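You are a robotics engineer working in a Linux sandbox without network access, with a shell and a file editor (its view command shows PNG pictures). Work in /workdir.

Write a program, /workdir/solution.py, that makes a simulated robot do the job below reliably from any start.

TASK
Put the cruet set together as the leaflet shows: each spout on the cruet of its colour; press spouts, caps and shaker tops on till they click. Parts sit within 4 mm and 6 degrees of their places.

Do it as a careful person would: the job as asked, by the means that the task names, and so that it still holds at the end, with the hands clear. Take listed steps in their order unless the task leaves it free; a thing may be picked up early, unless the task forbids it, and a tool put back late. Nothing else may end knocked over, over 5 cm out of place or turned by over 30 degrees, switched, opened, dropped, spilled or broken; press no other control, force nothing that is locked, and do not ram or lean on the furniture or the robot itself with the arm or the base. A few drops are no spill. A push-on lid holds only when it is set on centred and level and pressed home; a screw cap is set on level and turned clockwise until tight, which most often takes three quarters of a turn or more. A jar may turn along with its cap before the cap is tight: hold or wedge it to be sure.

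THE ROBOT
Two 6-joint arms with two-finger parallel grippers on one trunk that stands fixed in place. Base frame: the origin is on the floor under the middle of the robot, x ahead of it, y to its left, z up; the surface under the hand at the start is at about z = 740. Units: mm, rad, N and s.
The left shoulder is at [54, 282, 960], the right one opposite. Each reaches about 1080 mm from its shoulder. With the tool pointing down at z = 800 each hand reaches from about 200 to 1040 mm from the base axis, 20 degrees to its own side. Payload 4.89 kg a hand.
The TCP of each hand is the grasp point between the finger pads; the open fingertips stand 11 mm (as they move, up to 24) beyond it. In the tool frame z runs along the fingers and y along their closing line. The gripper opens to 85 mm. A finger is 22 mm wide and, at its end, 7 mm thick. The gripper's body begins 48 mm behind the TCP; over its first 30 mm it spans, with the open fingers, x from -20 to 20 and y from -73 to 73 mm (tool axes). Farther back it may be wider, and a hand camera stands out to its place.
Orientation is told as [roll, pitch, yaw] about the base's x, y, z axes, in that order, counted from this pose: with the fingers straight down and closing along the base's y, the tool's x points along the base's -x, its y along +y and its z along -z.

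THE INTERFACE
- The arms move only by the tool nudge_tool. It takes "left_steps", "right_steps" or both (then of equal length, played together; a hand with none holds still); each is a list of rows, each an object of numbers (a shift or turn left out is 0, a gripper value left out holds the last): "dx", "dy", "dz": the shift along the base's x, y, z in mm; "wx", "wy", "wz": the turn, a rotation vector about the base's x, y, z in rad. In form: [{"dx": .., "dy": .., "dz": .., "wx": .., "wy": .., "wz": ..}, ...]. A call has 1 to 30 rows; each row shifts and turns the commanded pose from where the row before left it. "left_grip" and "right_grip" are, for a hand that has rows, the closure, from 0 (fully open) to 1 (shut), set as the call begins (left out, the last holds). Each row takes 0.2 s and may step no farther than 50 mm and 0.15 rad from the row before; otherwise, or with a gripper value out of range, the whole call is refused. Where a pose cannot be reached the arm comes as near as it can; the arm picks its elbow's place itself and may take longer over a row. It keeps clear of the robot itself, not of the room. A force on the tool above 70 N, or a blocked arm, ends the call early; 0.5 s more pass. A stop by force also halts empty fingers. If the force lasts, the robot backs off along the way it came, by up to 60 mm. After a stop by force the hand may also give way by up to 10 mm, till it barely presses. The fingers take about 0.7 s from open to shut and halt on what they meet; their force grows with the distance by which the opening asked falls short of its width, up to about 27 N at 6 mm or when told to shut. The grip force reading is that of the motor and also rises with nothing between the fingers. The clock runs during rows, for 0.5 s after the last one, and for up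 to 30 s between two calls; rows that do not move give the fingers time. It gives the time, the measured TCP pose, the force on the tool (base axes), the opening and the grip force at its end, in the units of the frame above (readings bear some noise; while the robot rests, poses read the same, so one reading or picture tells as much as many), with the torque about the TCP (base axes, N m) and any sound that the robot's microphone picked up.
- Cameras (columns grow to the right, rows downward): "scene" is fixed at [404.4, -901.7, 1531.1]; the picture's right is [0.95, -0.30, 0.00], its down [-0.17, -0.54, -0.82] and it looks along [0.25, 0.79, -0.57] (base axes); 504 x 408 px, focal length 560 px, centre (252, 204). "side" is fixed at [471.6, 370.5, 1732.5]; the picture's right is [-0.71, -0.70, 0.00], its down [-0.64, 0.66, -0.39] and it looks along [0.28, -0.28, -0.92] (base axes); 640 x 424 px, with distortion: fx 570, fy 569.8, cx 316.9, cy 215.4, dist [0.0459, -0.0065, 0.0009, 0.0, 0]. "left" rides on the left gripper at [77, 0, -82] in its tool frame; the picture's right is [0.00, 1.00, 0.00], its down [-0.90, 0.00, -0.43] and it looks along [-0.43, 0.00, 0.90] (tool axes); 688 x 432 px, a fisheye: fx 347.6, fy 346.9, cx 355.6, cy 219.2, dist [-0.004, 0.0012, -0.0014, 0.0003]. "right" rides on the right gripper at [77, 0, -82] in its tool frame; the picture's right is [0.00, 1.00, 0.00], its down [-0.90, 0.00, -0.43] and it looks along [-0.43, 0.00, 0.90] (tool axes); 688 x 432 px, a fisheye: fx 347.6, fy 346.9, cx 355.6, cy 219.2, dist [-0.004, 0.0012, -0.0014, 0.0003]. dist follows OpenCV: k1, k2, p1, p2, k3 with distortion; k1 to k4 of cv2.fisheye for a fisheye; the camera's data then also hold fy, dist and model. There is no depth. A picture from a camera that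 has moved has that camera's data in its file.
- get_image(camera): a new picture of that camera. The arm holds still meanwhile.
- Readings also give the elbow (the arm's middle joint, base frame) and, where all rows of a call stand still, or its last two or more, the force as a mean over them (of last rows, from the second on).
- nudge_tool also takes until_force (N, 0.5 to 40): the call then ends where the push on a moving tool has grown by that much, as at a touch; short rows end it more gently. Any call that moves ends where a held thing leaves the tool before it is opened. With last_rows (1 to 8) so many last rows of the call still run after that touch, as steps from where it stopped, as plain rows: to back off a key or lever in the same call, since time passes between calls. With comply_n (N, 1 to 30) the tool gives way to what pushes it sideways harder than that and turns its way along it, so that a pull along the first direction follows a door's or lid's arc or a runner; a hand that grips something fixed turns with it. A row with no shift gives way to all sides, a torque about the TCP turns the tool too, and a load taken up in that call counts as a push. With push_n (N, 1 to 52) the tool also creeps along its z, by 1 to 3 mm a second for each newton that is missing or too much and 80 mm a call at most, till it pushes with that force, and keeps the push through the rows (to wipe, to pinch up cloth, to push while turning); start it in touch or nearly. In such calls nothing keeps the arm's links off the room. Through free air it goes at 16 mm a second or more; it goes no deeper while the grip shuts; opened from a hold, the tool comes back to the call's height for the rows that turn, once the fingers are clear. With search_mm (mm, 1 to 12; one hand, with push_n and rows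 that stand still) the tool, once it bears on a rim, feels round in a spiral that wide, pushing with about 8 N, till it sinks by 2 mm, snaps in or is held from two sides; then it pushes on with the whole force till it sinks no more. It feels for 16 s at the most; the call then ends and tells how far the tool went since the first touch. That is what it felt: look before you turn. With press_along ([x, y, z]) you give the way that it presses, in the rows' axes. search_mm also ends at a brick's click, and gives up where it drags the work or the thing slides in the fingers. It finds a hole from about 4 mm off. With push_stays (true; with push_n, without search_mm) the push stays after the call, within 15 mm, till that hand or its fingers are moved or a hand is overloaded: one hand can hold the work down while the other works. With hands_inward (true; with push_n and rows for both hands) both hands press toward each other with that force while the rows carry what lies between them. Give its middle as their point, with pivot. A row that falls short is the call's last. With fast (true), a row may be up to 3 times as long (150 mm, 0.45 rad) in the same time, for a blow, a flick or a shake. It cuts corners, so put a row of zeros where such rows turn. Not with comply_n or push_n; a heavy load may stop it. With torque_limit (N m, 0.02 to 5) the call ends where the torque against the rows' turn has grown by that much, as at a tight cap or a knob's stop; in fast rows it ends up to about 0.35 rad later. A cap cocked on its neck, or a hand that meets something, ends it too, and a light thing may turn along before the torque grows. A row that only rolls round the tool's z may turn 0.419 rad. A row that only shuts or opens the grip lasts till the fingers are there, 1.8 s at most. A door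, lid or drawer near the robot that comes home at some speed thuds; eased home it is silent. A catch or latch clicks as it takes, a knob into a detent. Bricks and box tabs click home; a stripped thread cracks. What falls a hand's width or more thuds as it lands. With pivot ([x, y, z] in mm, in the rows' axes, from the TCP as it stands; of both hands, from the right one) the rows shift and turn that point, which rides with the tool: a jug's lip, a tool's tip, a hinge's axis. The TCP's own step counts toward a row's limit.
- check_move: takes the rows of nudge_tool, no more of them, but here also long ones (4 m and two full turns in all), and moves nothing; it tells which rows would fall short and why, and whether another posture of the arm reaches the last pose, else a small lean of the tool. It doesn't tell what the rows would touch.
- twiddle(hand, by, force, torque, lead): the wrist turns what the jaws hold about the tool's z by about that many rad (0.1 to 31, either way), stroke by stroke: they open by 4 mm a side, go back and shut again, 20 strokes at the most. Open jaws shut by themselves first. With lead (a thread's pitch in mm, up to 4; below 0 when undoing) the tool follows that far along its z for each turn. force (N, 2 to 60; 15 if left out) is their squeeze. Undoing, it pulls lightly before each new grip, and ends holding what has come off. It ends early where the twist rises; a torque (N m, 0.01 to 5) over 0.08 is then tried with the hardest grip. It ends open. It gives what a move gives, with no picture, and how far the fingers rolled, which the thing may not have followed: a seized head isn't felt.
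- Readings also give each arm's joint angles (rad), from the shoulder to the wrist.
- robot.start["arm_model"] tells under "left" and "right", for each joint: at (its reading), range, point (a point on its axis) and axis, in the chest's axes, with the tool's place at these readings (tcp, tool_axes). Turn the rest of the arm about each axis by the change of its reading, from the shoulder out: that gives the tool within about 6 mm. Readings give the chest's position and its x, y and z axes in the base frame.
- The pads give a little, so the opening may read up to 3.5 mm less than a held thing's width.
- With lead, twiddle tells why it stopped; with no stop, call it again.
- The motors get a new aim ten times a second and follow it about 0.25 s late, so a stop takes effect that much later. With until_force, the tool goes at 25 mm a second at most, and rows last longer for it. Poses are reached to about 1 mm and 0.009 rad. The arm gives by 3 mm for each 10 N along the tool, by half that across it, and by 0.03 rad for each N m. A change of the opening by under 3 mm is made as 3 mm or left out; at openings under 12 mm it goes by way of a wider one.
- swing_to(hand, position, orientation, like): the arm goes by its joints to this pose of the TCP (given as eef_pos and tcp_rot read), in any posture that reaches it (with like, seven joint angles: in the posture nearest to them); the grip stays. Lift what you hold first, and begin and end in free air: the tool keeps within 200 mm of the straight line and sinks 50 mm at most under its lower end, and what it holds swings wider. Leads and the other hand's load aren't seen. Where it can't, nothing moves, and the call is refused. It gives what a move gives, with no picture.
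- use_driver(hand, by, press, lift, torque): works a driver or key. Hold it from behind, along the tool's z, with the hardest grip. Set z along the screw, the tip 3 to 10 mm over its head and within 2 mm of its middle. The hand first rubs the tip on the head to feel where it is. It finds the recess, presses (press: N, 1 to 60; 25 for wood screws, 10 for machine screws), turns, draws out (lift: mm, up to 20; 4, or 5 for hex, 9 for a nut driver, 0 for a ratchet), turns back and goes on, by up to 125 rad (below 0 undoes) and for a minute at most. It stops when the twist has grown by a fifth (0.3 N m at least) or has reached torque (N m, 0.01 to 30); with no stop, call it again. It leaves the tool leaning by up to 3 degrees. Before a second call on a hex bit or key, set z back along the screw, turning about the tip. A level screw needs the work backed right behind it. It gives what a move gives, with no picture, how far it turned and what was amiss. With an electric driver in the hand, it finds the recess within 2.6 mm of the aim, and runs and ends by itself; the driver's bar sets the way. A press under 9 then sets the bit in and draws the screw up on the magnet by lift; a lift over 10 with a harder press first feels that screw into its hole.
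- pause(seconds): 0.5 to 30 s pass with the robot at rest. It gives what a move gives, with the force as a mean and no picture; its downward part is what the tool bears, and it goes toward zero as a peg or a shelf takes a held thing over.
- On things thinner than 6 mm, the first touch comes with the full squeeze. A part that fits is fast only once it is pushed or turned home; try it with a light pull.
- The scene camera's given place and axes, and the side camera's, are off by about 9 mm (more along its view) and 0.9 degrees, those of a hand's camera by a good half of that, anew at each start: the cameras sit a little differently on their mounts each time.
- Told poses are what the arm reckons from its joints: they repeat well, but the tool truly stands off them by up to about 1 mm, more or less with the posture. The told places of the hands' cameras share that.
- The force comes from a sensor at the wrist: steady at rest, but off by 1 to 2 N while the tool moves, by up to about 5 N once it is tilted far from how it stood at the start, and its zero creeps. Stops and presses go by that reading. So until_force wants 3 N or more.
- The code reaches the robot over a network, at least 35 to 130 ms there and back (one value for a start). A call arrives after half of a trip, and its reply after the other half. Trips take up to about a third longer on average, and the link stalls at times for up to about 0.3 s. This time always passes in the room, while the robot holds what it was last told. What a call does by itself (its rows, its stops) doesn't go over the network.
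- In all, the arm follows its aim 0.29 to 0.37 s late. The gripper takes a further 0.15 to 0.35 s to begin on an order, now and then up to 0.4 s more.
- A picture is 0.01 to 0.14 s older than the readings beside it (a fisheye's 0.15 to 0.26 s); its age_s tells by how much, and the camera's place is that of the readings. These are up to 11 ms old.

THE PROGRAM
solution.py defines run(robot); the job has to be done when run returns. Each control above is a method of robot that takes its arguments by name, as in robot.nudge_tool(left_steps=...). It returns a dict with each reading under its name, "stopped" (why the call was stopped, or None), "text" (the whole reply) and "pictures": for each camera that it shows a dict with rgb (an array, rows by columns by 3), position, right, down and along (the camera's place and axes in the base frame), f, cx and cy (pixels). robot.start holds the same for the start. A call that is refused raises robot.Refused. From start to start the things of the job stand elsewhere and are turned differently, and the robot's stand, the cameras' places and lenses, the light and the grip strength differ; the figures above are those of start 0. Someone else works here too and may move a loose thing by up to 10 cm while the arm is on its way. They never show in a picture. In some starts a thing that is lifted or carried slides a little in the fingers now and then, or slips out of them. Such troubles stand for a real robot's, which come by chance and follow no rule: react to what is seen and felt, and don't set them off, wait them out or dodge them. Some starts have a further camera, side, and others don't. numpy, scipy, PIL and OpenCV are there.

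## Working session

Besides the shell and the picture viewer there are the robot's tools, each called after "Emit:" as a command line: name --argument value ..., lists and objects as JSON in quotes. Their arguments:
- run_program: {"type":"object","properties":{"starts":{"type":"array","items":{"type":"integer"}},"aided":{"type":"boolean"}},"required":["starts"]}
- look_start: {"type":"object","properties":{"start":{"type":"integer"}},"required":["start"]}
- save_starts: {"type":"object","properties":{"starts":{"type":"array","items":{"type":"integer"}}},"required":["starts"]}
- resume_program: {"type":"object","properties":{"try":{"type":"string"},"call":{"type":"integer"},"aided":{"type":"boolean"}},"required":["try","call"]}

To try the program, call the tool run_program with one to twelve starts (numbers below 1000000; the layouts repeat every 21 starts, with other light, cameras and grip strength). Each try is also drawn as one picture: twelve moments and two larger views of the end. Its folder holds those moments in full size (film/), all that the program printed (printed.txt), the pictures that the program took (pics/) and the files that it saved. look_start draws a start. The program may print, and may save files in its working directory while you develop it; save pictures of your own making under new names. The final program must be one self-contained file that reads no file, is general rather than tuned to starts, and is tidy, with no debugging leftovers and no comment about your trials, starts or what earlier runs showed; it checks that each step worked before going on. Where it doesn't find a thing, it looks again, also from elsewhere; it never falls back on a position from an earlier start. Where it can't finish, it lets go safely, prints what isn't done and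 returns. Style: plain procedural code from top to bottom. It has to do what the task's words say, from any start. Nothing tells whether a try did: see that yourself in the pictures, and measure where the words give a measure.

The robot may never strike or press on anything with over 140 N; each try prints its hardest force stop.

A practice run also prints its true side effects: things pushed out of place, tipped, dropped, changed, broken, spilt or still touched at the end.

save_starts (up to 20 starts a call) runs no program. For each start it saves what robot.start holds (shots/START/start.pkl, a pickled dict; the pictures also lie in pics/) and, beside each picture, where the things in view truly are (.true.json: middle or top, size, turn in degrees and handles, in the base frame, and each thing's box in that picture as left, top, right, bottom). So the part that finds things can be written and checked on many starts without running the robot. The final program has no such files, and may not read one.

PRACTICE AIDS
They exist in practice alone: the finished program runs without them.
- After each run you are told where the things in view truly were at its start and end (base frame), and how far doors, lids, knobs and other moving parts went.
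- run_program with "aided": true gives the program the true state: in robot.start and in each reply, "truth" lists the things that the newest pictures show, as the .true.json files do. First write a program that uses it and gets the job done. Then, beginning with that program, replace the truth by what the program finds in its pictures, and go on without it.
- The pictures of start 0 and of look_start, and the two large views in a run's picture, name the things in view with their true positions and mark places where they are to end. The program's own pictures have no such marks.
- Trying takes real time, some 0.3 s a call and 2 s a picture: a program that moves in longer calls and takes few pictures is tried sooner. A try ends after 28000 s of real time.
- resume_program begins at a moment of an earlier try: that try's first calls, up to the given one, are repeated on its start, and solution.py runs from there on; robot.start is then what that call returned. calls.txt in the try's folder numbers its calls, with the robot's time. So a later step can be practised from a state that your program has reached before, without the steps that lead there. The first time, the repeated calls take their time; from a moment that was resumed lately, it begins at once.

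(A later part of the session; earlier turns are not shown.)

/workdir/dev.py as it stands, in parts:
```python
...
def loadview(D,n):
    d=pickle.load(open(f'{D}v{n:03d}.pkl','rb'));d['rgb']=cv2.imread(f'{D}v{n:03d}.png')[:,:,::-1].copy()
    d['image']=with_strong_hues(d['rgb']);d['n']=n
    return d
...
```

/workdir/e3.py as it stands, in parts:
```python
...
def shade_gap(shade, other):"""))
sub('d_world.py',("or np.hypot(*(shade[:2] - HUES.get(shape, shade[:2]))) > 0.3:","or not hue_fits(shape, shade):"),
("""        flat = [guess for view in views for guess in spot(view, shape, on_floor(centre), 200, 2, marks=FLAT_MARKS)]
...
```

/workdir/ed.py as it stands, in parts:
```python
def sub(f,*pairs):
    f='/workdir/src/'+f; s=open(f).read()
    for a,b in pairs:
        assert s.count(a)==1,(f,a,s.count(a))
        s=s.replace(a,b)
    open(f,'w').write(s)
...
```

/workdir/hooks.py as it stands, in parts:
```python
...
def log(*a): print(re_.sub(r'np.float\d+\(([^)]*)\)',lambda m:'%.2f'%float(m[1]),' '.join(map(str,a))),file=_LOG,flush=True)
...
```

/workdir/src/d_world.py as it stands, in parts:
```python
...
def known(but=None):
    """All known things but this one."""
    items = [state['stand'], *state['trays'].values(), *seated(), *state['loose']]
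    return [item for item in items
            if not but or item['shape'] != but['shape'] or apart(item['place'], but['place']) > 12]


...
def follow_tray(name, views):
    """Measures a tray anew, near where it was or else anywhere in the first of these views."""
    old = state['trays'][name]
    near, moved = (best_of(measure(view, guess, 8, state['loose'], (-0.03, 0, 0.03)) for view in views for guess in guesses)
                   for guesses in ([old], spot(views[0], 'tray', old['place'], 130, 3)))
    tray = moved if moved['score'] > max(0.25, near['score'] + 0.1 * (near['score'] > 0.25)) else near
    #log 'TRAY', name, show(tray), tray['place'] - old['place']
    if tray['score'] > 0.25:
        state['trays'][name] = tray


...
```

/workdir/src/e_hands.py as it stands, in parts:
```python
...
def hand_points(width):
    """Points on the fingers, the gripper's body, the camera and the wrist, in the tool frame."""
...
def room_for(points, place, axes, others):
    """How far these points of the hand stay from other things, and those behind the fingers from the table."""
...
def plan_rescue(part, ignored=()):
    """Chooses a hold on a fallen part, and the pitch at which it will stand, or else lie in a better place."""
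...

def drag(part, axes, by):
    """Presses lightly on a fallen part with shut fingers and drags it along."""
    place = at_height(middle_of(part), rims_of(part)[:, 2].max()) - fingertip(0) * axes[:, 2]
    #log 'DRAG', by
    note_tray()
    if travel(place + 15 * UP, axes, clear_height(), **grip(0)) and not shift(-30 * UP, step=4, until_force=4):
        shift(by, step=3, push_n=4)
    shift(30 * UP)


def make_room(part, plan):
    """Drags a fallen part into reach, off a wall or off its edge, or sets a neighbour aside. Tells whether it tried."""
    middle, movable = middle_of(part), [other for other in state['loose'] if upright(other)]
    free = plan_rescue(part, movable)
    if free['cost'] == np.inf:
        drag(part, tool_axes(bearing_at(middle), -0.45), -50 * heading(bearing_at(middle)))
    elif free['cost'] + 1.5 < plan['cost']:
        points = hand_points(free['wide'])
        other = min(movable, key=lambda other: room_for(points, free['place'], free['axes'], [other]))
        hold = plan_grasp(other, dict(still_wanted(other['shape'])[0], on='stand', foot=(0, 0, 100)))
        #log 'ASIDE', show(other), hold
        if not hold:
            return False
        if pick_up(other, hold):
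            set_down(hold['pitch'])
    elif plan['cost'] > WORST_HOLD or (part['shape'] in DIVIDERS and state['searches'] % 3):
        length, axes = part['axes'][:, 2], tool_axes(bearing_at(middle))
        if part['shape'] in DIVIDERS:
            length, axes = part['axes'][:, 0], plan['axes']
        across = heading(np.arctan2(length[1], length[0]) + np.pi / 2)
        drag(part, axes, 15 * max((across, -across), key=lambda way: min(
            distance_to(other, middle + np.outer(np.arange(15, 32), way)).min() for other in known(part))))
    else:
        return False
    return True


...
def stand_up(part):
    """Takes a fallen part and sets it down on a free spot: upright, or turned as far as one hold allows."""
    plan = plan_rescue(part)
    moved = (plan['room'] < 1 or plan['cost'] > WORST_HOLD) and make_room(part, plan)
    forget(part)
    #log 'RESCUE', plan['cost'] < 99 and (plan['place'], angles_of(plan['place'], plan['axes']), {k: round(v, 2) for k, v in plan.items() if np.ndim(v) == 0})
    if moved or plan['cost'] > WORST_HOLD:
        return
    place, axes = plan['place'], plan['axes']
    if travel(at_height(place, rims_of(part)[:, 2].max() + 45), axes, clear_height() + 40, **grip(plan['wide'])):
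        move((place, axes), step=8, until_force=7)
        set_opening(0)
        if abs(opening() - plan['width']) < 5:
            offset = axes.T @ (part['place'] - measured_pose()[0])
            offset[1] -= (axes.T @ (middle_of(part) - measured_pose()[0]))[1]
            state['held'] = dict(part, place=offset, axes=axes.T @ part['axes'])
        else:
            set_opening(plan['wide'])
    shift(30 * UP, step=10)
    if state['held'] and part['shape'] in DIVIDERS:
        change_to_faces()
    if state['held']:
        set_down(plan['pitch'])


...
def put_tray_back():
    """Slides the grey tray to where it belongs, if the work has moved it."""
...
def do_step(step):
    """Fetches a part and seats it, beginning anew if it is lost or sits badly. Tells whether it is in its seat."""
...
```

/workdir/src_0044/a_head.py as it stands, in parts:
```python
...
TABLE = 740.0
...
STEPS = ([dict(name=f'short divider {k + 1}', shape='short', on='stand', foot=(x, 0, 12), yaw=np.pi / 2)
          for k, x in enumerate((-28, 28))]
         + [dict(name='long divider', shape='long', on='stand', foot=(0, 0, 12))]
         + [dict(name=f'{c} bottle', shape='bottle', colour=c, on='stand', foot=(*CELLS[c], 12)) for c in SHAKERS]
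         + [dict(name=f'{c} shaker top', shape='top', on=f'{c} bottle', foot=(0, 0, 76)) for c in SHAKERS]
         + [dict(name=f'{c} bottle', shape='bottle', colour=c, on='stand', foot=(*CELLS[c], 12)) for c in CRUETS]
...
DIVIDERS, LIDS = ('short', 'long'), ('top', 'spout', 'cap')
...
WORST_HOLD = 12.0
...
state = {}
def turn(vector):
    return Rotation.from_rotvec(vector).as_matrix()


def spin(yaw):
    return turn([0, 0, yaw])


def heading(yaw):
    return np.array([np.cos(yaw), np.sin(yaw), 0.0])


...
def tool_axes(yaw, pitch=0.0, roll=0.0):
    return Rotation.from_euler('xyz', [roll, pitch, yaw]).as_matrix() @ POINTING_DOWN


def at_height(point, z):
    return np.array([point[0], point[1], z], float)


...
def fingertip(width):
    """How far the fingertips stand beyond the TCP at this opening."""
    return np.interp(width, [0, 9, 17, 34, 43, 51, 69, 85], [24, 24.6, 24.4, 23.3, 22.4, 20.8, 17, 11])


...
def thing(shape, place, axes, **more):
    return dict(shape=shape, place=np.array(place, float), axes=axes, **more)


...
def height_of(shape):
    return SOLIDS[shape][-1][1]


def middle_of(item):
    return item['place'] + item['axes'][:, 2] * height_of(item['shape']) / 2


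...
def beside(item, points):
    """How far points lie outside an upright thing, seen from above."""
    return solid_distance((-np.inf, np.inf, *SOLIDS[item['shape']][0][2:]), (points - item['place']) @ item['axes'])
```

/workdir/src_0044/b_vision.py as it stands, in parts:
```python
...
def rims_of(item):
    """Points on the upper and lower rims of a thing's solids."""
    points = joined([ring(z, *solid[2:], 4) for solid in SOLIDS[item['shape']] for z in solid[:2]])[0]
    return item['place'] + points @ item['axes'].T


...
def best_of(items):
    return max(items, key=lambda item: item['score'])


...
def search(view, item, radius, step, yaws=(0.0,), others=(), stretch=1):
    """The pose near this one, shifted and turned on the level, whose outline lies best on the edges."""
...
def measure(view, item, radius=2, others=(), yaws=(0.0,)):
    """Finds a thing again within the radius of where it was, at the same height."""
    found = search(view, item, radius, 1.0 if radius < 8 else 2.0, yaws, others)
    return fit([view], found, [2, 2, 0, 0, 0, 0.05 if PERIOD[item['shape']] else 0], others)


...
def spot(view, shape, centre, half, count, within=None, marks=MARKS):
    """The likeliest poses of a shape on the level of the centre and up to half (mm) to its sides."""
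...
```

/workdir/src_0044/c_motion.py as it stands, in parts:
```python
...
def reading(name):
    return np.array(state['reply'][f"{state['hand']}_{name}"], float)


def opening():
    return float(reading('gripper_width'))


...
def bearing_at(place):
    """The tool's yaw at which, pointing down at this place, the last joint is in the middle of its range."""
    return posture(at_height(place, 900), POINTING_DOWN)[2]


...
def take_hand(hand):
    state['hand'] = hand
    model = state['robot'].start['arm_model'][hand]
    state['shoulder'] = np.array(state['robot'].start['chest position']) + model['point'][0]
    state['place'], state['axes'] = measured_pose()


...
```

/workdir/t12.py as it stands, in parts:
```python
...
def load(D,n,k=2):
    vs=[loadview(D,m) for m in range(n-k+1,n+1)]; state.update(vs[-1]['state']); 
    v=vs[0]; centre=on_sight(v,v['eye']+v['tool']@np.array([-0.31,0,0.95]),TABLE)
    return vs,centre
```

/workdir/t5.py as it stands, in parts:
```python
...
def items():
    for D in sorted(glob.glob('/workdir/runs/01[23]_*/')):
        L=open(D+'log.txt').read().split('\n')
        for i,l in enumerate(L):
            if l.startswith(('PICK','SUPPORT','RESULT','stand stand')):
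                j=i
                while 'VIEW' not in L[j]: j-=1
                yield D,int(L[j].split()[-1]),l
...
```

```bash
cd /workdir && python3 - <<'E'
from ed import sub
sub('d_world.py',
('''    old = state['trays'][name]
    near, moved = (best_of(measure(view, guess, 8, state['loose'], (-0.03, 0, 0.03)) for view in views for guess in guesses)
                   for guesses in ([old], spot(views[0], 'tray', old['place'], 130, 3)))
    tray = moved if moved['score'] > max(0.25, near['score'] + 0.1 * (near['score'] > 0.25)) else near
''','''    old, yaws = state['trays'][name], (-0.03, 0, 0.03)
    near, moved = (best_of(measure(view, guess, 8, state['loose'], yaws) for view in views for guess in guesses)
                   for guesses in ([old], spot(views[0], 'tray', old['place'], 130, 3)))
    tray = moved if moved['score'] > near['score'] + 0.05 else near
'''))
E
sed -n '/^def tray_under/,/^def on_floor/p;/^def lay_out_table/,/^def follow_tray/p' src/d_world.py; grep -n "trays'\]" src/*.py | cut -c1-170; cat t14.py; nproc
cat > exp12.py <<'E'

def run(robot):
    d=_pk.load(open('/workdir/runs/046_start154/v018.pkl','rb'))
    state.update(d['state']); state.update(robot=robot,reply=robot.start,held=None); take_hand('left')
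    state['last seen']=at_height(reading('eef_pos'),TABLE)
    for step in STEPS[1:3]:
        log('=====',step['name'])
        if not do_step(step): log('FAILED',step['name']); break
    put_tray_back(); print(step['name'],'->',state['seated'][-1]['name'])
E
python3 build.py hooks.py exp12.py
```

```text
def tray_under(place):
    return next((tray for tray in state['trays'].values() if beside(tray, place) < 0), None)


def back_of(tray):
    return tray['axes'][:, 1] * np.sign(tray['axes'][:, 1] @ (tray['place'] - state['shoulder']))


def clips():
    """The clips on the grey tray in which the dividers stand at first."""
    return [thing('clip', tray['place'] + x * tray['axes'][:, 0] + y * back_of(tray) + 4 * UP, tray['axes'])
            for name, tray in state['trays'].items() if name == 'grey' for x in (-45, 45) for y in (0, 55, 110)]


def on_floor(place):
def lay_out_table():
    """Notes the middle of the work, with x pointing away from the robot, and the room of the leaflet behind it."""
    middle, yaw = state['stand']['place'], bearing_at(state['stand']['place'])
    if state['trays']:
        teal, grey = state['trays']['teal']['place'], state['trays']['grey']['place']
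        back = np.cross(teal - grey, UP)
        back *= np.sign(back @ heading(yaw))
        middle, yaw = (teal + grey) / 2, np.arctan2(back[1], back[0])
    state['table'] = dict(place=middle, axes=spin(yaw))
    state['easel'] = thing('easel', middle + 315 * heading(yaw), spin(yaw + np.pi / 2))


def on_table(back, left):
    return state['table']['place'] + state['table']['axes'] @ [back, left, 0]


def follow_tray(name, views):
src/d_world.py:14:    items = [state['stand'], *state['trays'].values(), *seated(), *state['loose']]
src/d_world.py:20:    return next((tray for tray in state['trays'].values() if beside(tray, place) < 0), None)
src/d_world.py:30:            for name, tray in state['trays'].items() if name == 'grey' for x in (-45, 45) for y in (0, 55, 110)]
src/d_world.py:119:            state['trays'].update(teal=teal, grey=grey)
src/d_world.py:126:    if state['trays']:
src/d_world.py:127:        teal, grey = state['trays']['teal']['place'], state['trays']['grey']['place']
src/d_world.py:141:    old, yaws = state['trays'][name], (-0.03, 0, 0.03)
src/d_world.py:147:        state['trays'][name] = tray
src/d_world.py:207:    for name, tray in state['trays'].items():
src/d_world.py:346:    places += [state['trays'][home]['place']] if state['trays'] else []
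src/d_world.py:355:    if missing(kind) and state['trays']:
src/d_world.py:356:        survey(state['trays'][home]['place'], [step['shape']], -0.5 * (state['searches'] % 4))
src/e_hands.py:218:    gaps = [np.abs(beside(tray, rims)).min() - 8 for name, tray in state['trays'].items() if name == 'teal']
src/e_hands.py:219:    gaps += [beside(tray, rims).min() - 8 for name, tray in state['trays'].items() if name == 'grey']
src/e_hands.py:549:    if state['trays']:
src/e_hands.py:550:        state.setdefault('tray home', dict(state['trays']['grey']))
src/e_hands.py:555:    tray = state['trays']['grey']
src/e_hands.py:577:            follow_tray('grey', [look_at(state['trays']['grey']['place'], 330, yaw)])
src/e_hands.py:578:            tray, home = state['trays']['grey'], state['tray home']
src/e_hands.py:587:    tray, stand = state['trays']['grey'], state['stand']
src/e_hands.py:664:    if state['trays']:
src/e_hands.py:666:            survey(state['trays'][name]['place'], shapes)
# offline re-run of the first two surveys of logged runs: compares the parts found with the truth
from dev import *
import sys,time
VERB[0]=False
for D in sorted(d for r in sys.argv[1:] for d in glob.glob(f'runs/{r}*/')):
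    if not os.path.exists(D+'v014.pkl'): continue
    n=next(k for k in range(7,20) if loadview(D,k)['state']['trays'])
    V=[loadview(D,k) for k in range(n,n+4)]
    state.update(V[0]['state']); state.update(loose=[],shades={},seated=[])
    it=iter(V); G['look_at']=lambda *a,**k: next(it); t0=time.time()
    for name,shapes in TRAYS.items(): survey(state['trays'][name]['place'],shapes)
    T={t['name']+str(t['place']):dict(name=t['name'],centre=t['place']) for t in truths(int(D.split('start')[1][:-1])%21) if 'stand' not in t['name']}
    bad=[]
    for t in T.values():
        nm=t['name'].replace('salt','white').replace('pepper','black'); sh=shape_of(nm)
        p=min([p for p in state['loose'] if p['shape']==sh],key=lambda p:apart(p['place'],t['centre']),default=None)
        if not p or apart(p['place'],t['centre'])>3 or not upright(p) or (p['colour'] and p['colour'] not in nm): bad.append(nm)
    print(D[5:-1],len(state['loose']),len(T),bad,'min',{s:round(min([p['score'] for p in state['loose'] if p['shape']==s],default=0),2) for s in GRIPS},'%.0fs'%(time.time()-t0),flush=True)
2
```

Emit:
resume_program --try "045_start154" --call 52 --aided true

```text
start 154: the program ran to its end; ended at 582 s after 150 calls; force stops 0; side effects: cruet tip1 on the floor; picture: runs/048_start154/film.png
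truly, at the start (base frame, mm): marble cruet stand middle [805.0, 136.0, 763.0], turned -151.0 degrees; short divider middle [1010.0, 379.0, 761.0], turned -125.0 degrees; short divider middle [1055.0, 348.0, 761.0], turned -125.0 degrees; long divider middle [1100.0, 316.0, 761.0], turned -125.0 degrees; brown soy cruet middle [700.0, -39.0, 788.0], turned -133.0 degrees; blue vinegar cruet middle [645.0, -97.0, 788.0], turned -133.0 degrees; yellow patis cruet middle [590.0, -156.0, 788.0], turned -133.0 degrees; red ketchup cruet middle [642.0, 16.0, 788.0], turned -133.0 degrees; square salt shaker middle [587.0, -42.0, 788.0], turned -133.0 degrees; square pepper shaker middle [532.0, -101.0, 788.0], turned -133.0 degrees; brown cruet spout middle [491.0, 8.0, 760.0], turned -133.0 degrees; white spout cap middle [964.0, 502.0, 752.0], turned -125.0 degrees; blue cruet spout middle [570.0, 93.0, 760.0], turned -133.0 degrees; white spout cap middle [936.0, 462.0, 752.0], turned -125.0 degrees; yellow cruet spout middle [472.0, -80.0, 760.0], turned 58.0 degrees; white spout cap middle [907.0, 421.0, 752.0], turned -125.0 degrees
truly, at the end (base frame, mm): marble cruet stand middle [805.0, 136.0, 763.0], turned -151.0 degrees; short divider middle [780.0, 123.0, 769.0], turned 119.0 degrees; short divider middle [1041.0, 187.0, 743.0], turned -161.0 degrees; long divider middle [996.0, 365.0, 758.0], turned -108.0 degrees; brown soy cruet middle [700.0, -39.0, 788.0], turned -133.0 degrees; blue vinegar cruet middle [645.0, -97.0, 788.0], turned -133.0 degrees; yellow patis cruet middle [590.0, -156.0, 788.0], turned -133.0 degrees; red ketchup cruet middle [642.0, 16.0, 788.0], turned -133.0 degrees; square salt shaker middle [587.0, -42.0, 788.0], turned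 -133.0 degrees; square pepper shaker middle [532.0, -101.0, 788.0], turned -133.0 degrees; brown cruet spout middle [491.0, 8.0, 760.0], turned -133.0 degrees; white spout cap middle [852.0, 566.0, 752.0], turned -114.0 degrees; blue cruet spout middle [570.0, 93.0, 760.0], turned -133.0 degrees; white spout cap middle [636.0, 711.0, 8.0], turned -155.0 degrees; yellow cruet spout middle [472.0, -80.0, 760.0], turned 58.0 degrees; white spout cap middle [801.0, 491.0, 752.0], turned -104.0 degrees
short divider 2 -> short divider 1
```

```bash
cd /workdir; grep -v "VIEW\|fallen?\|LOOSE None \(cap\|top\)\|left_grip': 0.0}" runs/048_start154/log.txt | cut -c1-235 | head -120
```

```text
===== short divider 2
TRAY grey tray [915.75 444.09 740.14] yaw 54.4 score 0.59 n 496 [-0.41 -0.44  0.  ]
LOOSE None long [1005.33  379.76  744.14] yaw 54.4 score 0.44 n 280 tilt 0 [ 0.29 -0.27 -0.14]
FALLEN short [1007.53  311.56  743.28] yaw 53.0 score 0.24 n 213 -> ('short [1009.6   311.87  741.74] yaw 52.8 score 0.30 n 470', 'middle', array([1023.14,  301.59,  741.85]), 'tilt 90')
SURVEYED [907.6 294.  740. ] [('short divide', [1022.0, 301.0, 743.0], 90)]
DRAG [-49.99  -0.81  -0.  ]
  #11 t=155.2 n=10 d=[ 20.7   6.4 -94.6] {'left_grip': 1.0} p=[1013.3,301.6,782.1] F=[-0.8,0.3,1.7] w=0.0 
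  #12 t=156.9 n=8 d=[  0.   0. -30.] {'until_force': 4} p=[1013.1,301.4,772.3] F=[-1.1,0.2,2.0] w=0.0 stopped in row 5: TOUCH
  #13 t=161.0 n=17 d=[-50.   -0.8   0. ] {'push_n': 4} p=[967.8,301.2,772.3] F=[3.1,-0.5,8.9] w=0.0 
  #14 t=162.0 n=1 d=[ 0.  0. 30.]  p=[966.0,301.5,796.4] F=[-1.3,-0.4,1.5] w=0.0 
RESCUE False
TRAY grey tray [895.9  456.55 740.14] yaw 49.1 score 0.59 n 534 [-19.85  12.46   0.  ]
LOOSE None long [979.24 384.57 744.14] yaw 49.3 score 0.45 n 276 tilt 0 [ 0.26 -0.18  0.07]
FALLEN short [969.12 311.89 743.21] yaw 50.6 score 0.23 n 240 -> ('short [970.27 311.44 742.87] yaw 50.9 score 0.32 n 439', 'middle', array([983.45, 300.71, 742.4 ]), 'tilt 92')
SURVEYED [1009.6   311.87  741.74] [('short divide', [983.0, 301.0, 743.0], 90)]
DRAG [11.64 -9.46 -0.  ]
  #25 t=212.0 n=4 d=[  5.2   2.8 -91.7] {'left_grip': 1.0} p=[979.1,295.6,784.1] F=[-0.6,-0.5,0.7] w=0.0 
  #26 t=213.7 n=8 d=[  0.   0. -30.] {'until_force': 4} p=[979.1,295.6,772.0] F=[-0.7,0.0,1.4] w=0.0 stopped in row 5: TOUCH
  #27 t=215.6 n=6 d=[11.6 -9.5  0. ] {'push_n': 4} p=[990.6,286.5,772.0] F=[-2.6,1.2,3.4] w=0.0 
  #28 t=216.6 n=1 d=[ 0.  0. 30.]  p=[990.8,286.5,799.8] F=[-0.1,-0.3,0.2] w=0.0 
RESCUE (array([978.92, 295.15, 766.25]), array([ 0.  , -0.29,  0.89]), {'pitch': 0.0, 'width': 34.15, 'wide': 54.15, 'room': -0.84, 'cost': 4.40})
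TRAY grey tray [895.66 456.59 740.14] yaw 49.1 score 0.57 n 597 [-0.24  0.03  0.  ]
LOOSE None long [979.24 384.57 744.14] yaw 49.3 score 0.43 n 276 tilt 0 [ 0.26 -0.18  0.07]
FALLEN short [979.57 302.66 743.82] yaw 51.3 score 0.34 n 485 -> ('short [980.72 302.46 742.92] yaw 51.0 score 0.31 n 731', 'middle', array([993.94, 291.77, 742.82]), 'tilt 90')
SURVEYED [970.27 311.44 742.87] [('short divide', [994.0, 292.0, 743.0], 90)]
RESCUE (array([989.51, 286.29, 766.26]), array([ 0.  , -0.29,  0.89]), {'pitch': 0.0, 'width': 34.03, 'wide': 44.03, 'room': 1.33, 'cost': 1.67})
  #39 t=246.6 n=5 d=[  5.5   3.3 -84.6] {'left_grip': 0.48} p=[989.3,285.5,791.6] F=[-0.7,-0.7,0.1] w=43.9 
  #40 t=248.3 n=4 d=[  0.    0.  -25.1] {'until_force': 7} p=[989.6,285.8,769.2] F=[-1.0,-0.1,4.5] w=43.9 
  #41 t=250.7 n=1 d=[0. 0. 0.] {'left_grip': 1.0} p=[989.9,285.0,772.0] F=[-3.2,-0.9,9.2] w=0.0 
  #42 t=252.6 n=1 d=[0. 0. 0.] {'left_grip': 0.48} p=[989.8,285.0,772.1] F=[-0.5,-0.5,0.2] w=43.9 
  #43 t=254.2 n=4 d=[ 0.  0. 30.]  p=[989.8,285.0,796.5] F=[-0.6,0.4,-0.3] w=43.9 
TRAY grey tray [897.23 454.85 740.14] yaw 49.3 score 0.56 n 629 [ 1.57 -1.73  0.  ]
FALLEN short [980.12 302.77 743.41] yaw 51.5 score 0.35 n 447 -> ('short [981.19 302.69 742.42] yaw 51.4 score 0.34 n 729', 'middle', array([994.47, 292.08, 742.52]), 'tilt 90')
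SURVEYED [980.72 302.46 742.92] [('short divide', [994.0, 292.0, 743.0], 90)]
DRAG [11.72 -9.37 -0.  ]
  #54 t=285.4 n=4 d=[  5.2   3.5 -92.3] {'left_grip': 1.0} p=[990.2,286.5,784.2] F=[0.5,-0.1,-0.4] w=0.0 
  #55 t=287.1 n=8 d=[  0.   0. -30.] {'until_force': 4} p=[990.4,286.5,772.1] F=[-0.8,-0.5,0.9] w=0.0 stopped in row 6: TOUCH
  #56 t=289.1 n=5 d=[11.7 -9.4  0. ] {'push_n': 4} p=[1002.3,277.0,772.1] F=[-1.9,1.7,3.2] w=0.0 
  #57 t=290.0 n=1 d=[ 0.  0. 30.]  p=[1001.7,277.2,800.0] F=[-0.2,-1.5,-0.1] w=0.0 
RESCUE (array([989.93, 286.4 , 766.28]), array([ 0. , -0.3,  0.9]), {'pitch': 0.0, 'width': 34.03, 'wide': 44.03, 'room': 0.50, 'cost': 2.54})
TRAY grey tray [897.39 454.98 740.14] yaw 49.3 score 0.57 n 536 [0.15 0.13 0.  ]
FALLEN short [1016.7   272.94  741.72] yaw -128.3 score 0.31 n 471 -> ('short [990.43 295.02 743.44] yaw 51.3 score 0.29 n 728', 'middle', array([1003.7 ,  284.4 ,  743.25]), 'tilt 91')
SURVEYED [981.19 302.69 742.42] [('short divide', [1004.0, 284.0, 743.0], 90)]
DRAG [-50.     0.08  -0.  ]
  #68 t=320.7 n=10 d=[  4.3   8.9 -92.7] {'left_grip': 1.0} p=[993.8,284.4,783.4] F=[-0.8,0.1,1.6] w=0.0 
  #69 t=322.4 n=8 d=[  0.   0. -30.] {'until_force': 4} p=[993.9,284.7,772.5] F=[-0.6,-0.2,2.8] w=0.0 stopped in row 5: TOUCH
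  #70 t=326.6 n=17 d=[-50.    0.1   0. ] {'push_n': 4} p=[949.2,284.2,772.1] F=[4.8,-0.2,10.1] w=0.0 
  #71 t=327.5 n=1 d=[ 0.  0. 30.]  p=[947.3,284.5,795.8] F=[-0.4,0.5,1.1] w=0.0 
RESCUE False
TRAY grey tray [893.68 456.28 740.14] yaw 48.0 score 0.60 n 558 [-3.71  1.3   0.  ]
LOOSE None long [976.23 382.68 744.14] yaw 48.1 score 0.44 n 280 tilt 0 [ 0.23 -0.17  0.08]
FALLEN short [947.06 294.35 751.68] yaw 47.7 score 0.26 n 377 -> ('short [948.28 294.56 742.91] yaw 48.2 score 0.28 n 411', 'middle', array([960.94, 283.22, 742.74]), 'tilt 91')
SURVEYED [990.43 295.02 743.44] [('short divide', [961.0, 283.0, 743.0], 90)]
RESCUE (array([956.18, 277.9 , 766.27]), array([-0.  , -0.29,  0.84]), {'pitch': 0.0, 'width': 34.06, 'wide': 54.06, 'room': -0.73, 'cost': 4.21})
  #82 t=377.4 n=5 d=[  5.6   3.7 -84.7] {'left_grip': 0.37} p=[956.2,277.7,790.8] F=[-0.6,0.4,-0.1] w=54.5 
  #83 t=379.1 n=4 d=[  0.    0.  -24.9] {'until_force': 7} p=[956.3,277.6,766.4] F=[-0.1,-0.2,1.2] w=54.5 
  #84 t=381.1 n=1 d=[0. 0. 0.] {'left_grip': 1.0} p=[956.2,277.6,772.5] F=[-1.9,0.9,9.7] w=4.0 
  #85 t=383.0 n=1 d=[0. 0. 0.] {'left_grip': 0.37} p=[956.0,277.3,771.6] F=[0.3,-0.7,-0.2] w=53.5 
  #86 t=384.6 n=4 d=[ 0.  0. 30.]  p=[956.0,277.4,796.7] F=[-0.9,-0.5,-0.9] w=54.1 
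TRAY grey tray [898.94 446.22 740.14] yaw 50.2 score 0.57 n 598 [  5.26 -10.07   0.  ]
LOOSE None long [981.28 378.53 744.14] yaw 50.3 score 0.28 n 185 tilt 0 [ 0.23 -0.17  0.08]
FALLEN short [963.61 284.5  742.43] yaw 50.3 score 0.23 n 293 -> ('short [963.89 284.35 742.67] yaw 50.9 score 0.30 n 556', 'middle', array([977.09, 273.63, 742.67]), 'tilt 90')
SURVEYED [948.28 294.56 742.91] [('short divide', [977.0, 273.0, 743.0], 90)]
DRAG [11.64 -9.46 -0.  ]
  #97 t=436.2 n=4 d=[  4.6   3.  -92.3] {'left_grip': 1.0} p=[972.2,268.7,784.2] F=[-0.8,-0.2,-0.7] w=0.0 
  #98 t=437.9 n=8 d=[  0.   0. -30.] {'until_force': 4} p=[971.9,268.4,772.2] F=[0.1,0.2,0.6] w=0.0 stopped in row 5: TOUCH
  #99 t=439.6 n=5 d=[11.6 -9.5  0. ] {'push_n': 4} p=[984.6,259.8,772.0] F=[-3.0,2.3,5.7] w=0.0 
  #100 t=440.6 n=1 d=[ 0.  0. 30.]  p=[984.1,259.5,799.2] F=[0.3,0.4,-0.4] w=0.0 
RESCUE (array([972.53, 268.03, 766.29]), array([ 0.  , -0.3 ,  0.89]), {'pitch': 0.0, 'width': 34.00, 'wide': 44.00, 'room': -0.26, 'cost': 3.63})
TRAY grey tray [899.07 447.33 740.14] yaw 50.3 score 0.57 n 294 [0.13 1.11 0.  ]
LOOSE None long [981.52 379.57 744.14] yaw 50.3 score 0.27 n 260 tilt 0 [ 0.23 -0.17  0.08]
FALLEN short [972.66 277.87 743.19] yaw 51.0 score 0.33 n 456 -> ('short [973.79 277.54 742.16] yaw 50.9 score 0.29 n 732', 'middle', array([986.99, 266.82, 742.22]), 'tilt 90')
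SURVEYED [963.89 284.35 742.67] [('short divide', [987.0, 267.0, 743.0], 90)]
RESCUE (array([982.29, 261.04, 766.3 ]), array([-0.  , -0.3 ,  0.89]), {'pitch': 0.0, 'width': 34.02, 'wide': 44.02, 'room': 1.28, 'cost': 1.72})
  #111 t=472.2 n=5 d=[  5.4   2.8 -85.7] {'left_grip': 0.48} p=[982.4,260.4,790.0] F=[-0.1,-0.8,0.2] w=43.6 
  #112 t=473.9 n=3 d=[  0.   0. -24.] {'until_force': 7} p=[982.4,260.5,769.1] F=[0.0,-0.5,5.2] w=43.9 
  #113 t=475.4 n=1 d=[0. 0. 0.] {'left_grip': 1.0} p=[983.0,259.4,772.0] F=[-0.2,-2.3,9.6] w=0.0 
  #114 t=477.4 n=1 d=[0. 0. 0.] {'left_grip': 0.48} p=[982.9,259.4,772.0] F=[-0.4,0.1,-1.0] w=43.9 
  #115 t=478.9 n=4 d=[ 0.  0. 30.]  p=[982.1,260.9,796.0] F=[0.5,0.3,-1.2] w=43.9 
TRAY grey tray [901.63 443.85 740.14] yaw 50.6 score 0.60 n 519 [ 2.56 -3.48  0.  ]
LOOSE None long [987.13 374.61 744.14] yaw 50.7 score 0.46 n 280 tilt 0 [ 0.23 -0.17  0.08]
FALLEN short [966.4  284.35 740.12] yaw 50.3 score 0.26 n 294 -> ('short [965.74 284.74 742.87] yaw 50.0 score 0.31 n 437', 'middle', array([978.75, 273.81, 742.62]), 'tilt 91')
SURVEYED [973.79 277.54 742.16] [('short divide', [979.0, 274.0, 743.0], 90)]
RESCUE (array([974.12, 268.29, 766.28]), array([-0.  , -0.3 ,  0.87]), {'pitch': 0.0, 'width': 34.08, 'wide': 54.08, 'room': -0.74, 'cost': 4.21})
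  #126 t=530.0 n=5 d=[  3.6   3.8 -85. ] {'left_grip': 0.37} p=[973.7,268.5,790.0] F=[-0.2,-0.4,0.2] w=53.5 
  #127 t=531.7 n=4 d=[  0.    0.  -24.8] {'until_force': 7} p=[974.2,267.9,766.3] F=[-0.1,-0.5,0.6] w=54.1 
  #128 t=537.5 n=1 d=[0. 0. 0.] {'left_grip': 1.0} p=[974.3,268.2,769.4] F=[-1.8,-0.8,5.7] w=36.0 
  #129 t=539.0 n=4 d=[ 0.  0. 30.]  p=[974.7,268.3,795.5] F=[-1.0,0.3,-2.3] w=36.0 
LOST short [ 449.3   14.4 1143.5]
  #130 t=544.3 n=23 d=[-524.5 -254.5  347.8]  p=[449.3,14.4,1143.5] F=[1.0,1.0,1.3] w=0.0 heard: thud,thud,thud
FAILED short divider 2
TRAY grey tray [905.86 423.74 740.14] yaw 52.0 score 0.52 n 534 [  4.23 -20.11   0.  ]
  #133 t=551.5 n=8 d=[-106.9   69.8 -179.3] {'left_grip': 0.74} p=[790.1,514.7,793.8] F=[0.7,0.0,0.1] w=22.1 
  #134 t=552.9 n=3 d=[  0.   0. -22.] {'until_force': 5} p=[790.0,514.6,783.8] F=[0.3,0.4,1.3] w=22.1 stopped in row 3: TOUCH
  #135 t=553.9 n=1 d=[ 0.  0. 40.]  p=[789.8,514.5,823.1] F=[-0.2,0.1,0.2] w=22.1 
TRAY grey tray [906.24 423.45 740.14] yaw 52.0 score 0.51 n 521 [ 0.38 -0.28  0.  ]
  #138 t=558.9 n=6 d=[-120.9   82.7 -179.6] {'left_grip': 0.74} p=[789.9,515.0,793.4] F=[0.5,0.6,0.5] w=22.1 
  #139 t=560.3 n=3 d=[  0.   0. -22.] {'until_force': 5} p=[790.4,514.7,784.1] F=[0.0,-0.2,1.4] w=22.1 stopped in row 3: TOUCH
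  #140 t=561.4 n=1 d=[ 0.  0. 40.]  p=[789.2,514.1,824.4] F=[-0.3,-0.3,-1.0] w=22.1 
TRAY grey tray [906.13 423.77 740.14] yaw 52.0 score 0.53 n 519 [-0.11  0.32  0.  ]
  #143 t=570.4 n=16 d=[-117.7   98.  -178.7] {'left_grip': 0.74} p=[789.7,515.1,793.2] F=[0.7,-0.1,-0.1] w=21.4 
  #144 t=571.8 n=3 d=[  0.   0. -22.] {'until_force': 5} p=[789.5,514.9,783.8] F=[0.3,1.2,1.9] w=21.4 stopped in row 3: TOUCH
  #145 t=572.9 n=1 d=[ 0.  0. 40.]  p=[789.3,515.0,823.6] F=[-0.4,0.1,0.2] w=21.4 
TRAY grey tray [906.08 423.55 740.14] yaw 52.0 score 0.52 n 537 [-0.04 -0.22  0.  ]
  #148 t=579.1 n=9 d=[-107.8   89.6 -179.1] {'left_grip': 0.74} p=[789.8,515.3,793.6] F=[0.4,1.4,0.3] w=22.1 
  #149 t=580.6 n=3 d=[  0.   0. -22.] {'until_force': 5} p=[789.6,515.0,784.0] F=[0.0,0.9,1.2] w=22.1 stopped in row 3: TOUCH
  #150 t=581.7 n=1 d=[ 0.  0. 40.]  p=[789.6,514.7,823.5] F=[0.8,0.7,0.3] w=22.1 
```

View /workdir/runs/048_start154/film.png

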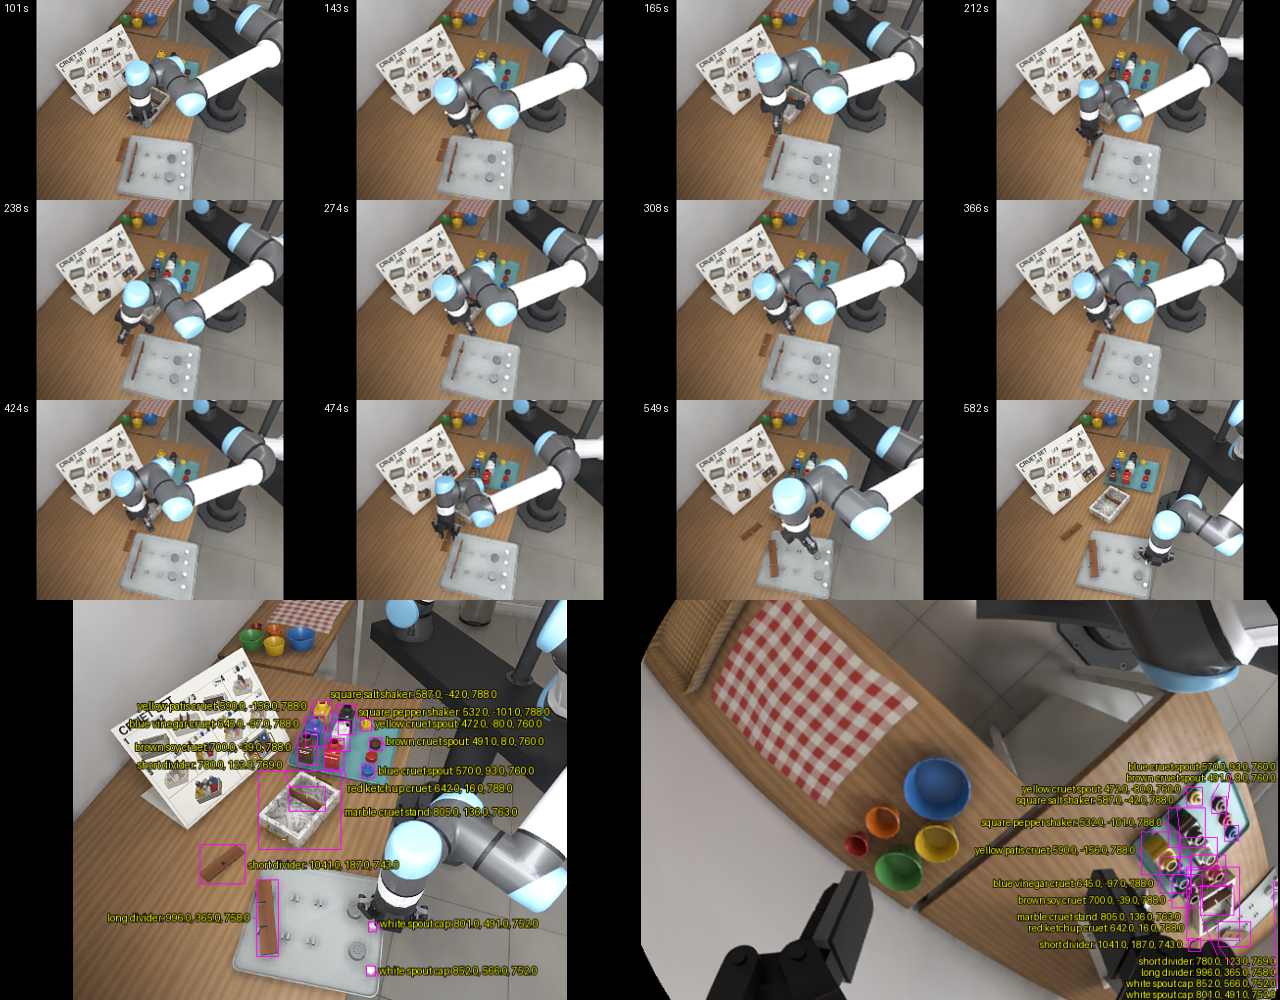

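```bash
cd /workdir && python3 - <<'E'
import glob,re
for f in sorted(glob.glob('runs/*/log.txt')):
    L=open(f).read().split('\n')
    for i,l in enumerate(L):
        if l.startswith('RESCUE (') and "'width'" in l:
            w=float(re.search(r"'width': ([\d.]+)",l)[1]); room=re.search(r"'room': (-?[\d.]+)",l)
            step=[x for x in L[:i] if x.startswith('=====')][-1][6:]
            if 'divider' not in step: continue
            nx=L[i+1:i+4]
            c=[x for x in nx if "'left_grip': 1.0" in x and 'n=1 ' in x]
            if not c: continue
            o=re.search(r' w=([\d.]+)',c[0])[1]
            after=' '.join(L[i+3:i+8]); later=' '.join(L[i+3:i+30])
            ang=re.search(r'\), array\(\[([^\]]*)\]',l)[1]
            print(f[5:-8],step,'width',w,'got',o,'room',room and room[1],ang,'LOST' if 'LOST' in after else '', 'SETDOWN' if 'SETDOWN' in later else '')
E
sed -n '/^def rims_of/,/^$/p' src/a_head.py src/b_vision.py; sed -n 1,17p src/d_world.py
```

```text
019_start53 long divider width 34.0 got 0.0 room None  0.33, -0.02, -2.33  
019_start53 long divider width 34.0 got 4.9 room None -0.18, -0.  , -0.75  
019_start53 long divider width 34.0 got 33.9 room None  0.01, -0.  ,  0.82  SETDOWN
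019_start55 short divider 2 width 34.0 got 0.0 room None -0.42, -0.08, -0.05  
019_start55 short divider 2 width 34.0 got 0.0 room None -0.57,  0.13, -0.12  
019_start55 short divider 2 width 34.0 got 0.0 room None -0.05, -0.37,  0.02  
019_start55 short divider 2 width 34.0 got 4.4 room None 0.09, 0.01, 1.44  
019_start55 short divider 2 width 34.0 got 4.8 room None -0.15,  0.02, -0.13  
019_start55 short divider 2 width 34.0 got 0.0 room None  0.71, -0.  ,  3.05  
019_start55 long divider width 34.0 got 0.0 room None -0.14, -0.01,  1.34  
019_start55 long divider width 34.0 got 0.0 room None  0.33, -0.09, -1.59  
019_start55 long divider width 34.0 got 34.0 room None  0.1 , -0.27, -1.74  SETDOWN
019_start55 long divider width 34.0 got 5.1 room None -0.23, -0.25,  1.46  
019_start55 long divider width 34.0 got 4.8 room None  0.33, -0.01,  2.95  
021_start53 short divider 2 width 34.0 got 0.0 room None  0.09, -0.33,  0.8   
021_start53 short divider 2 width 34.0 got 0.0 room None  0.07, -0.33,  0.8   
021_start53 short divider 2 width 34.0 got 0.0 room None  0.09, -0.33,  0.81  
021_start53 short divider 2 width 34.0 got 0.0 room None  0.09, -0.33,  0.81  
021_start53 short divider 2 width 34.0 got 0.0 room None -0.08,  0.03, -2.31  
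021_start53 short divider 2 width 34.0 got 0.0 room None  0.09, -0.34,  0.81  
021_start53 short divider 2 width 34.0 got 0.0 room None  0.08, -0.03,  0.83  
021_start53 short divider 2 width 34.0 got 0.0 room None  0.09, -0.33,  0.81  
021_start53 long divider width 34.0 got 33.9 room None -0.  ,  0.11, -2.24  SETDOWN
021_start55 short divider 2 width 34.0 got 34.0 room None -0.06,  0.02, -1.84  SETDOWN
025_start78 long divider width 34.0 got 0.0 room None -0.02, -0.3 , -0.85  
025_start78 long divider width 34.0 got 36.8 room None -0.06,  0.29, -0.78 LOST 
025_start78 long divider width 34.0 got 36.8 room None -0.11,  0.3 , -0.76 LOST 
025_start78 long divider width 34.0 got 4.0 room None -0.15,  0.31, -0.73  
026_start70 long divider width 34.0 got 0.0 room None  0.16,  0.  , -2.19  
026_start70 long divider width 34.0 got 34.0 room None -0.03,  0.3 , -2.2   SETDOWN
def rims_of(item):
    """Points on the upper and lower rims of a thing's solids."""
    points = joined([ring(z, *solid[2:], 4) for solid in SOLIDS[item['shape']] for z in solid[:2]])[0]
    return item['place'] + points @ item['axes'].T



# ---------------------------------------------------------------- what is where

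def seated(stand=None):
    """The parts that are in the stand, in the base frame."""
    stand = stand or state['stand']
    return [dict(part, place=stand['place'] + stand['axes'] @ part['place'], axes=stand['axes'] @ part['axes'])
            for part in state['seated']]


def known(but=None):
    """All known things but this one."""
    items = [state['stand'], *state['trays'].values(), *seated(), *state['loose']]
    return [item for item in items
            if not but or item['shape'] != but['shape'] or apart(item['place'], but['place']) > 12]
Traceback (most recent call last):
  File "<stdin>", line 7, in <module>
IndexError: list index out of range
```

```bash
cd /workdir && python3 - <<'E'
import glob,re
for f in sorted(glob.glob('runs/*/log.txt')):
    if f[5:8]<'027': continue
    L=open(f).read().split('\n')
    for i,l in enumerate(L):
        if l.startswith('RESCUE (') and "'width'" in l:
            w=float(re.search(r"'width': ([\d.]+)",l)[1]); room=re.search(r"'room': (-?[\d.]+)",l)
            step=(['===== divider?']+[x for x in L[:i] if x.startswith('=====')])[-1][6:]
            if 'divider' not in step: continue
            nx=L[i+1:i+4]
            c=[x for x in nx if "'left_grip': 1.0" in x and 'n=1 ' in x]
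            if not c: continue
            o=re.search(r' w=([\d.]+)',c[0])[1]
            after=' '.join(L[i+3:i+8]); later=' '.join(L[i+3:i+30])
            print(f[5:-8],step[:7],w,'got',o,'room',room and room[1],'LOST' if 'LOST' in after else '', 'SETDOWN' if 'SETDOWN' in later else '')
E
```

```text
027_start81 divider 34.16 got 34.0 room 4.35  SETDOWN
028_start85 short d 34.11 got 34.3 room 4.35  SETDOWN
028_start86 short d 34.09 got 34.0 room 8.69  SETDOWN
028_start89 short d 34.52 got 33.6 room 4.39  
028_start89 short d 34.43 got 33.9 room 13.53  SETDOWN
028_start89 short d 34.44 got 34.4 room 9.23  SETDOWN
029_start87 short d 34.07 got 34.0 room 2.61  SETDOWN
029_start88 short d 33.7 got 33.2 room 4.29  SETDOWN
029_start88 short d 34.02 got 34.0 room 4.32  SETDOWN
029_start91 short d 34.1 got 33.2 room 4.34  SETDOWN
030_start91 long di 34.24 got 33.6 room 1.68  SETDOWN
032_start91 long di 34.3 got 34.4 room 2.37  SETDOWN
034_start95 long di 34.37 got 34.0 room 4.65  SETDOWN
047_start154 short d 34.0 got 36.0 room 5.85 LOST 
047_start154 short d 34.0 got 35.3 room 4.81 LOST 
048_start154 short d 34.03 got 0.0 room 1.33  
048_start154 short d 34.06 got 4.0 room -0.73  
048_start154 short d 34.02 got 0.0 room 1.28  
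048_start154 short d 34.08 got 36.0 room -0.74 LOST 
```

```bash
cd /workdir && python3 - <<'E'
from ed import sub
sub('e_hands.py',
('''def drag(part, axes, by):
    """Presses lightly on a fallen part with shut fingers and drags it along."""
    place = at_height(middle_of(part), rims_of(part)[:, 2].max()) - fingertip(0) * axes[:, 2]
''','''def touch_place(part, axes):
    """Where the TCP has to be to touch the top of a fallen part with shut fingers."""
    return at_height(middle_of(part), rims_of(part)[:, 2].max()) - fingertip(0) * axes[:, 2]


def way_into_the_open(part, axes):
    """The free, straight way to a clearly better place for a divider that lies flat on the table, or None."""
    others, rims, hand, place = known(part), rims_of(part), hand_points(0), touch_place(part, axes)

    def gap(by):
        return min(beside(other, rims + by).min() for other in others)

    def cost(by):
        return plan_rescue(dict(part, place=part['place'] + by), [part])['cost'] + max(0, 30 - gap(by)) / 5

    if part['shape'] not in DIVIDERS or rims[:, 2].max() > TABLE + 14 or gap(0) < -4:
        return None
    options = [(cost(0) - 1, None)]
    for yaw in np.arange(0, 2 * np.pi, np.pi / 12):
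        for length in range(15, 121, 15):
            by = length * heading(yaw)
            back, left, _ = (middle_of(part) + by - state['table']['place']) @ state['table']['axes']
            if (back < -100 or abs(left) > 400 or gap(by) < min(gap(0), 4) - 1
                    or room_for(hand, place + by, axes, others + [state['easel']]) < 1):
                break
            options.append((cost(by) + length / 60, by))
    #log 'OPEN', options[0], min(options, key=lambda option: option[0])
    return min(options, key=lambda option: option[0])[1]


def drag(part, axes, by):
    """Presses lightly on a fallen part with shut fingers and drags it along."""
    place = touch_place(part, axes)
'''),
('''    free = plan_rescue(part, movable)
    if free['cost'] == np.inf:
        drag(part, tool_axes(bearing_at(middle), -0.45), -50 * heading(bearing_at(middle)))
    elif free''','''    reaching = tool_axes(bearing_at(middle), -0.45)
    free, way = plan_rescue(part, movable), way_into_the_open(part, reaching)
    if way is not None:
        drag(part, reaching, way)
    elif free['cost'] == np.inf:
        drag(part, reaching, -50 * heading(bearing_at(middle)))
    elif plan['room'] >= 1 and plan['cost'] <= WORST_HOLD:
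        return False
    elif free'''),
("    moved = (plan['room'] < 1 or plan['cost'] > WORST_HOLD) and make_room(part, plan)","    moved = make_room(part, plan)"),
('''        if abs(opening() - plan['width']) < 5:
''','''        more_than_the_divider = part['shape'] in DIVIDERS and opening() > height_of(part['shape']) + 1
        if abs(opening() - plan['width']) < 5 and not more_than_the_divider:
'''))
E
cat > t48.py <<'E'
from dev import *
import time,re
D='runs/048_start154/'
L=open(D+'log.txt').read().split('\n')
n=0
for l in L:
    m=re.search(r'VIEW (\d+)',l)
    if m: n=int(m[1])
    m=re.search(r"FALLEN.*-> \('short \[([^\]]*)\] yaw (\S+).*tilt (\d+)",l)
    if m:
        state.update(loadview(D,n)['state'])
        part=thing('short',[float(x) for x in m[1].split()],spin(np.radians(float(m[2])))@turn([np.radians(int(m[3])),0,0])); state['loose'].append(part)
        t=time.time(); mid=middle_of(part)
        print(mid,'gap',min(beside(o,rims_of(part)).min() for o in known(part)).round(1),end=' ')
        w=way_into_the_open(part,tool_axes(bearing_at(mid),-0.45))
        if w is not None:
            pl=plan_rescue(dict(part,place=part['place']+w),[part]); print('    ',{k:np.round(v,2) for k,v in pl.items() if k!='axes'},'gap',min(beside(o,rims_of(part)+w).min() for o in known(part)).round(1),'%.1fs'%(time.time()-t))
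E
python3 t48.py
```

```text
[1023.14  301.59  741.74] gap 1.7 OPEN (np.float64(inf), None) (np.float64(inf), None)
[983.45 300.73 742.28] gap -0.6 OPEN (np.float64(9.563768536495349), None) (np.float64(2.3797974934855555), array([  7.76, -28.98,   0.  ]))
     {'place': array([986.54, 265.98, 766.28]), 'pitch': np.float64(0.0), 'width': np.float64(34.19), 'wide': np.float64(54.19), 'room': np.float64(3.24), 'cost': np.float64(0.73)} gap 24.2 0.7s
[993.93 291.76 742.92] gap 13.3 OPEN (np.float64(4.052152106384746), None) (np.float64(1.7286540434975766), array([ -0., -30.,   0.]))
     {'place': array([983.09, 248.37, 766.3 ]), 'pitch': np.float64(0.0), 'width': np.float64(34.0), 'wide': np.float64(54.0), 'room': np.float64(10.13), 'cost': np.float64(1.23)} gap 33.0 0.9s
[994.48 292.08 742.42] gap 10.8 OPEN (np.float64(5.356757942227888), None) (np.float64(2.2286540434975777), array([ -0., -30.,   0.]))
     {'place': array([977.39, 240.68, 766.3 ]), 'pitch': np.float64(0.0), 'width': np.float64(34.0), 'wide': np.float64(54.0), 'room': np.float64(8.39), 'cost': np.float64(1.73)} gap 30.4 0.8s
[1003.7   284.39  743.14] gap 22.9 OPEN (np.float64(2.1554486948153655), None) (np.float64(2.1067852230474307), array([ -3.88, -14.49,   0.  ]))
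     {'place': array([982.83, 248.71, 766.29]), 'pitch': np.float64(0.0), 'width': np.float64(34.1), 'wide': np.float64(54.1), 'room': np.float64(7.33), 'cost': np.float64(1.73)} gap 29.4 0.9s
[960.95 283.23 742.61] gap -1.5 OPEN (np.float64(9.490113796064637), None) (np.float64(1.5306935717738017), array([ 21.21, -21.21,   0.  ]))
     {'place': array([977.28, 256.56, 766.29]), 'pitch': np.float64(0.0), 'width': np.float64(34.1), 'wide': np.float64(54.1), 'room': np.float64(3.69), 'cost': np.float64(0.73)} gap 28.5 0.6s
[977.08 273.63 742.67] gap 2.8 OPEN (np.float64(8.069446939522102), None) (np.float64(4.072572030584863), array([ 10.61, -10.61,   0.  ]))
     {'place': array([983.08, 257.35, 766.3 ]), 'pitch': np.float64(0.0), 'width': np.float64(34.0), 'wide': np.float64(54.0), 'room': np.float64(1.39), 'cost': np.float64(1.38)} gap 17.8 0.6s
[986.98 266.82 742.16] gap 15.4 OPEN (np.float64(3.6453719229673203), None) (np.float64(3.6453719229673203), None)
[978.76 273.81 742.57] gap 0.1 OPEN (np.float64(9.206060981525695), None) (np.float64(4.9537610349521515), array([ 10.61, -10.61,   0.  ]))
     {'place': array([984.65, 257.59, 766.29]), 'pitch': np.float64(0.0), 'width': np.float64(34.1), 'wide': np.float64(44.1), 'room': np.float64(1.29), 'cost': np.float64(1.71)} gap 15.0 0.5s
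```

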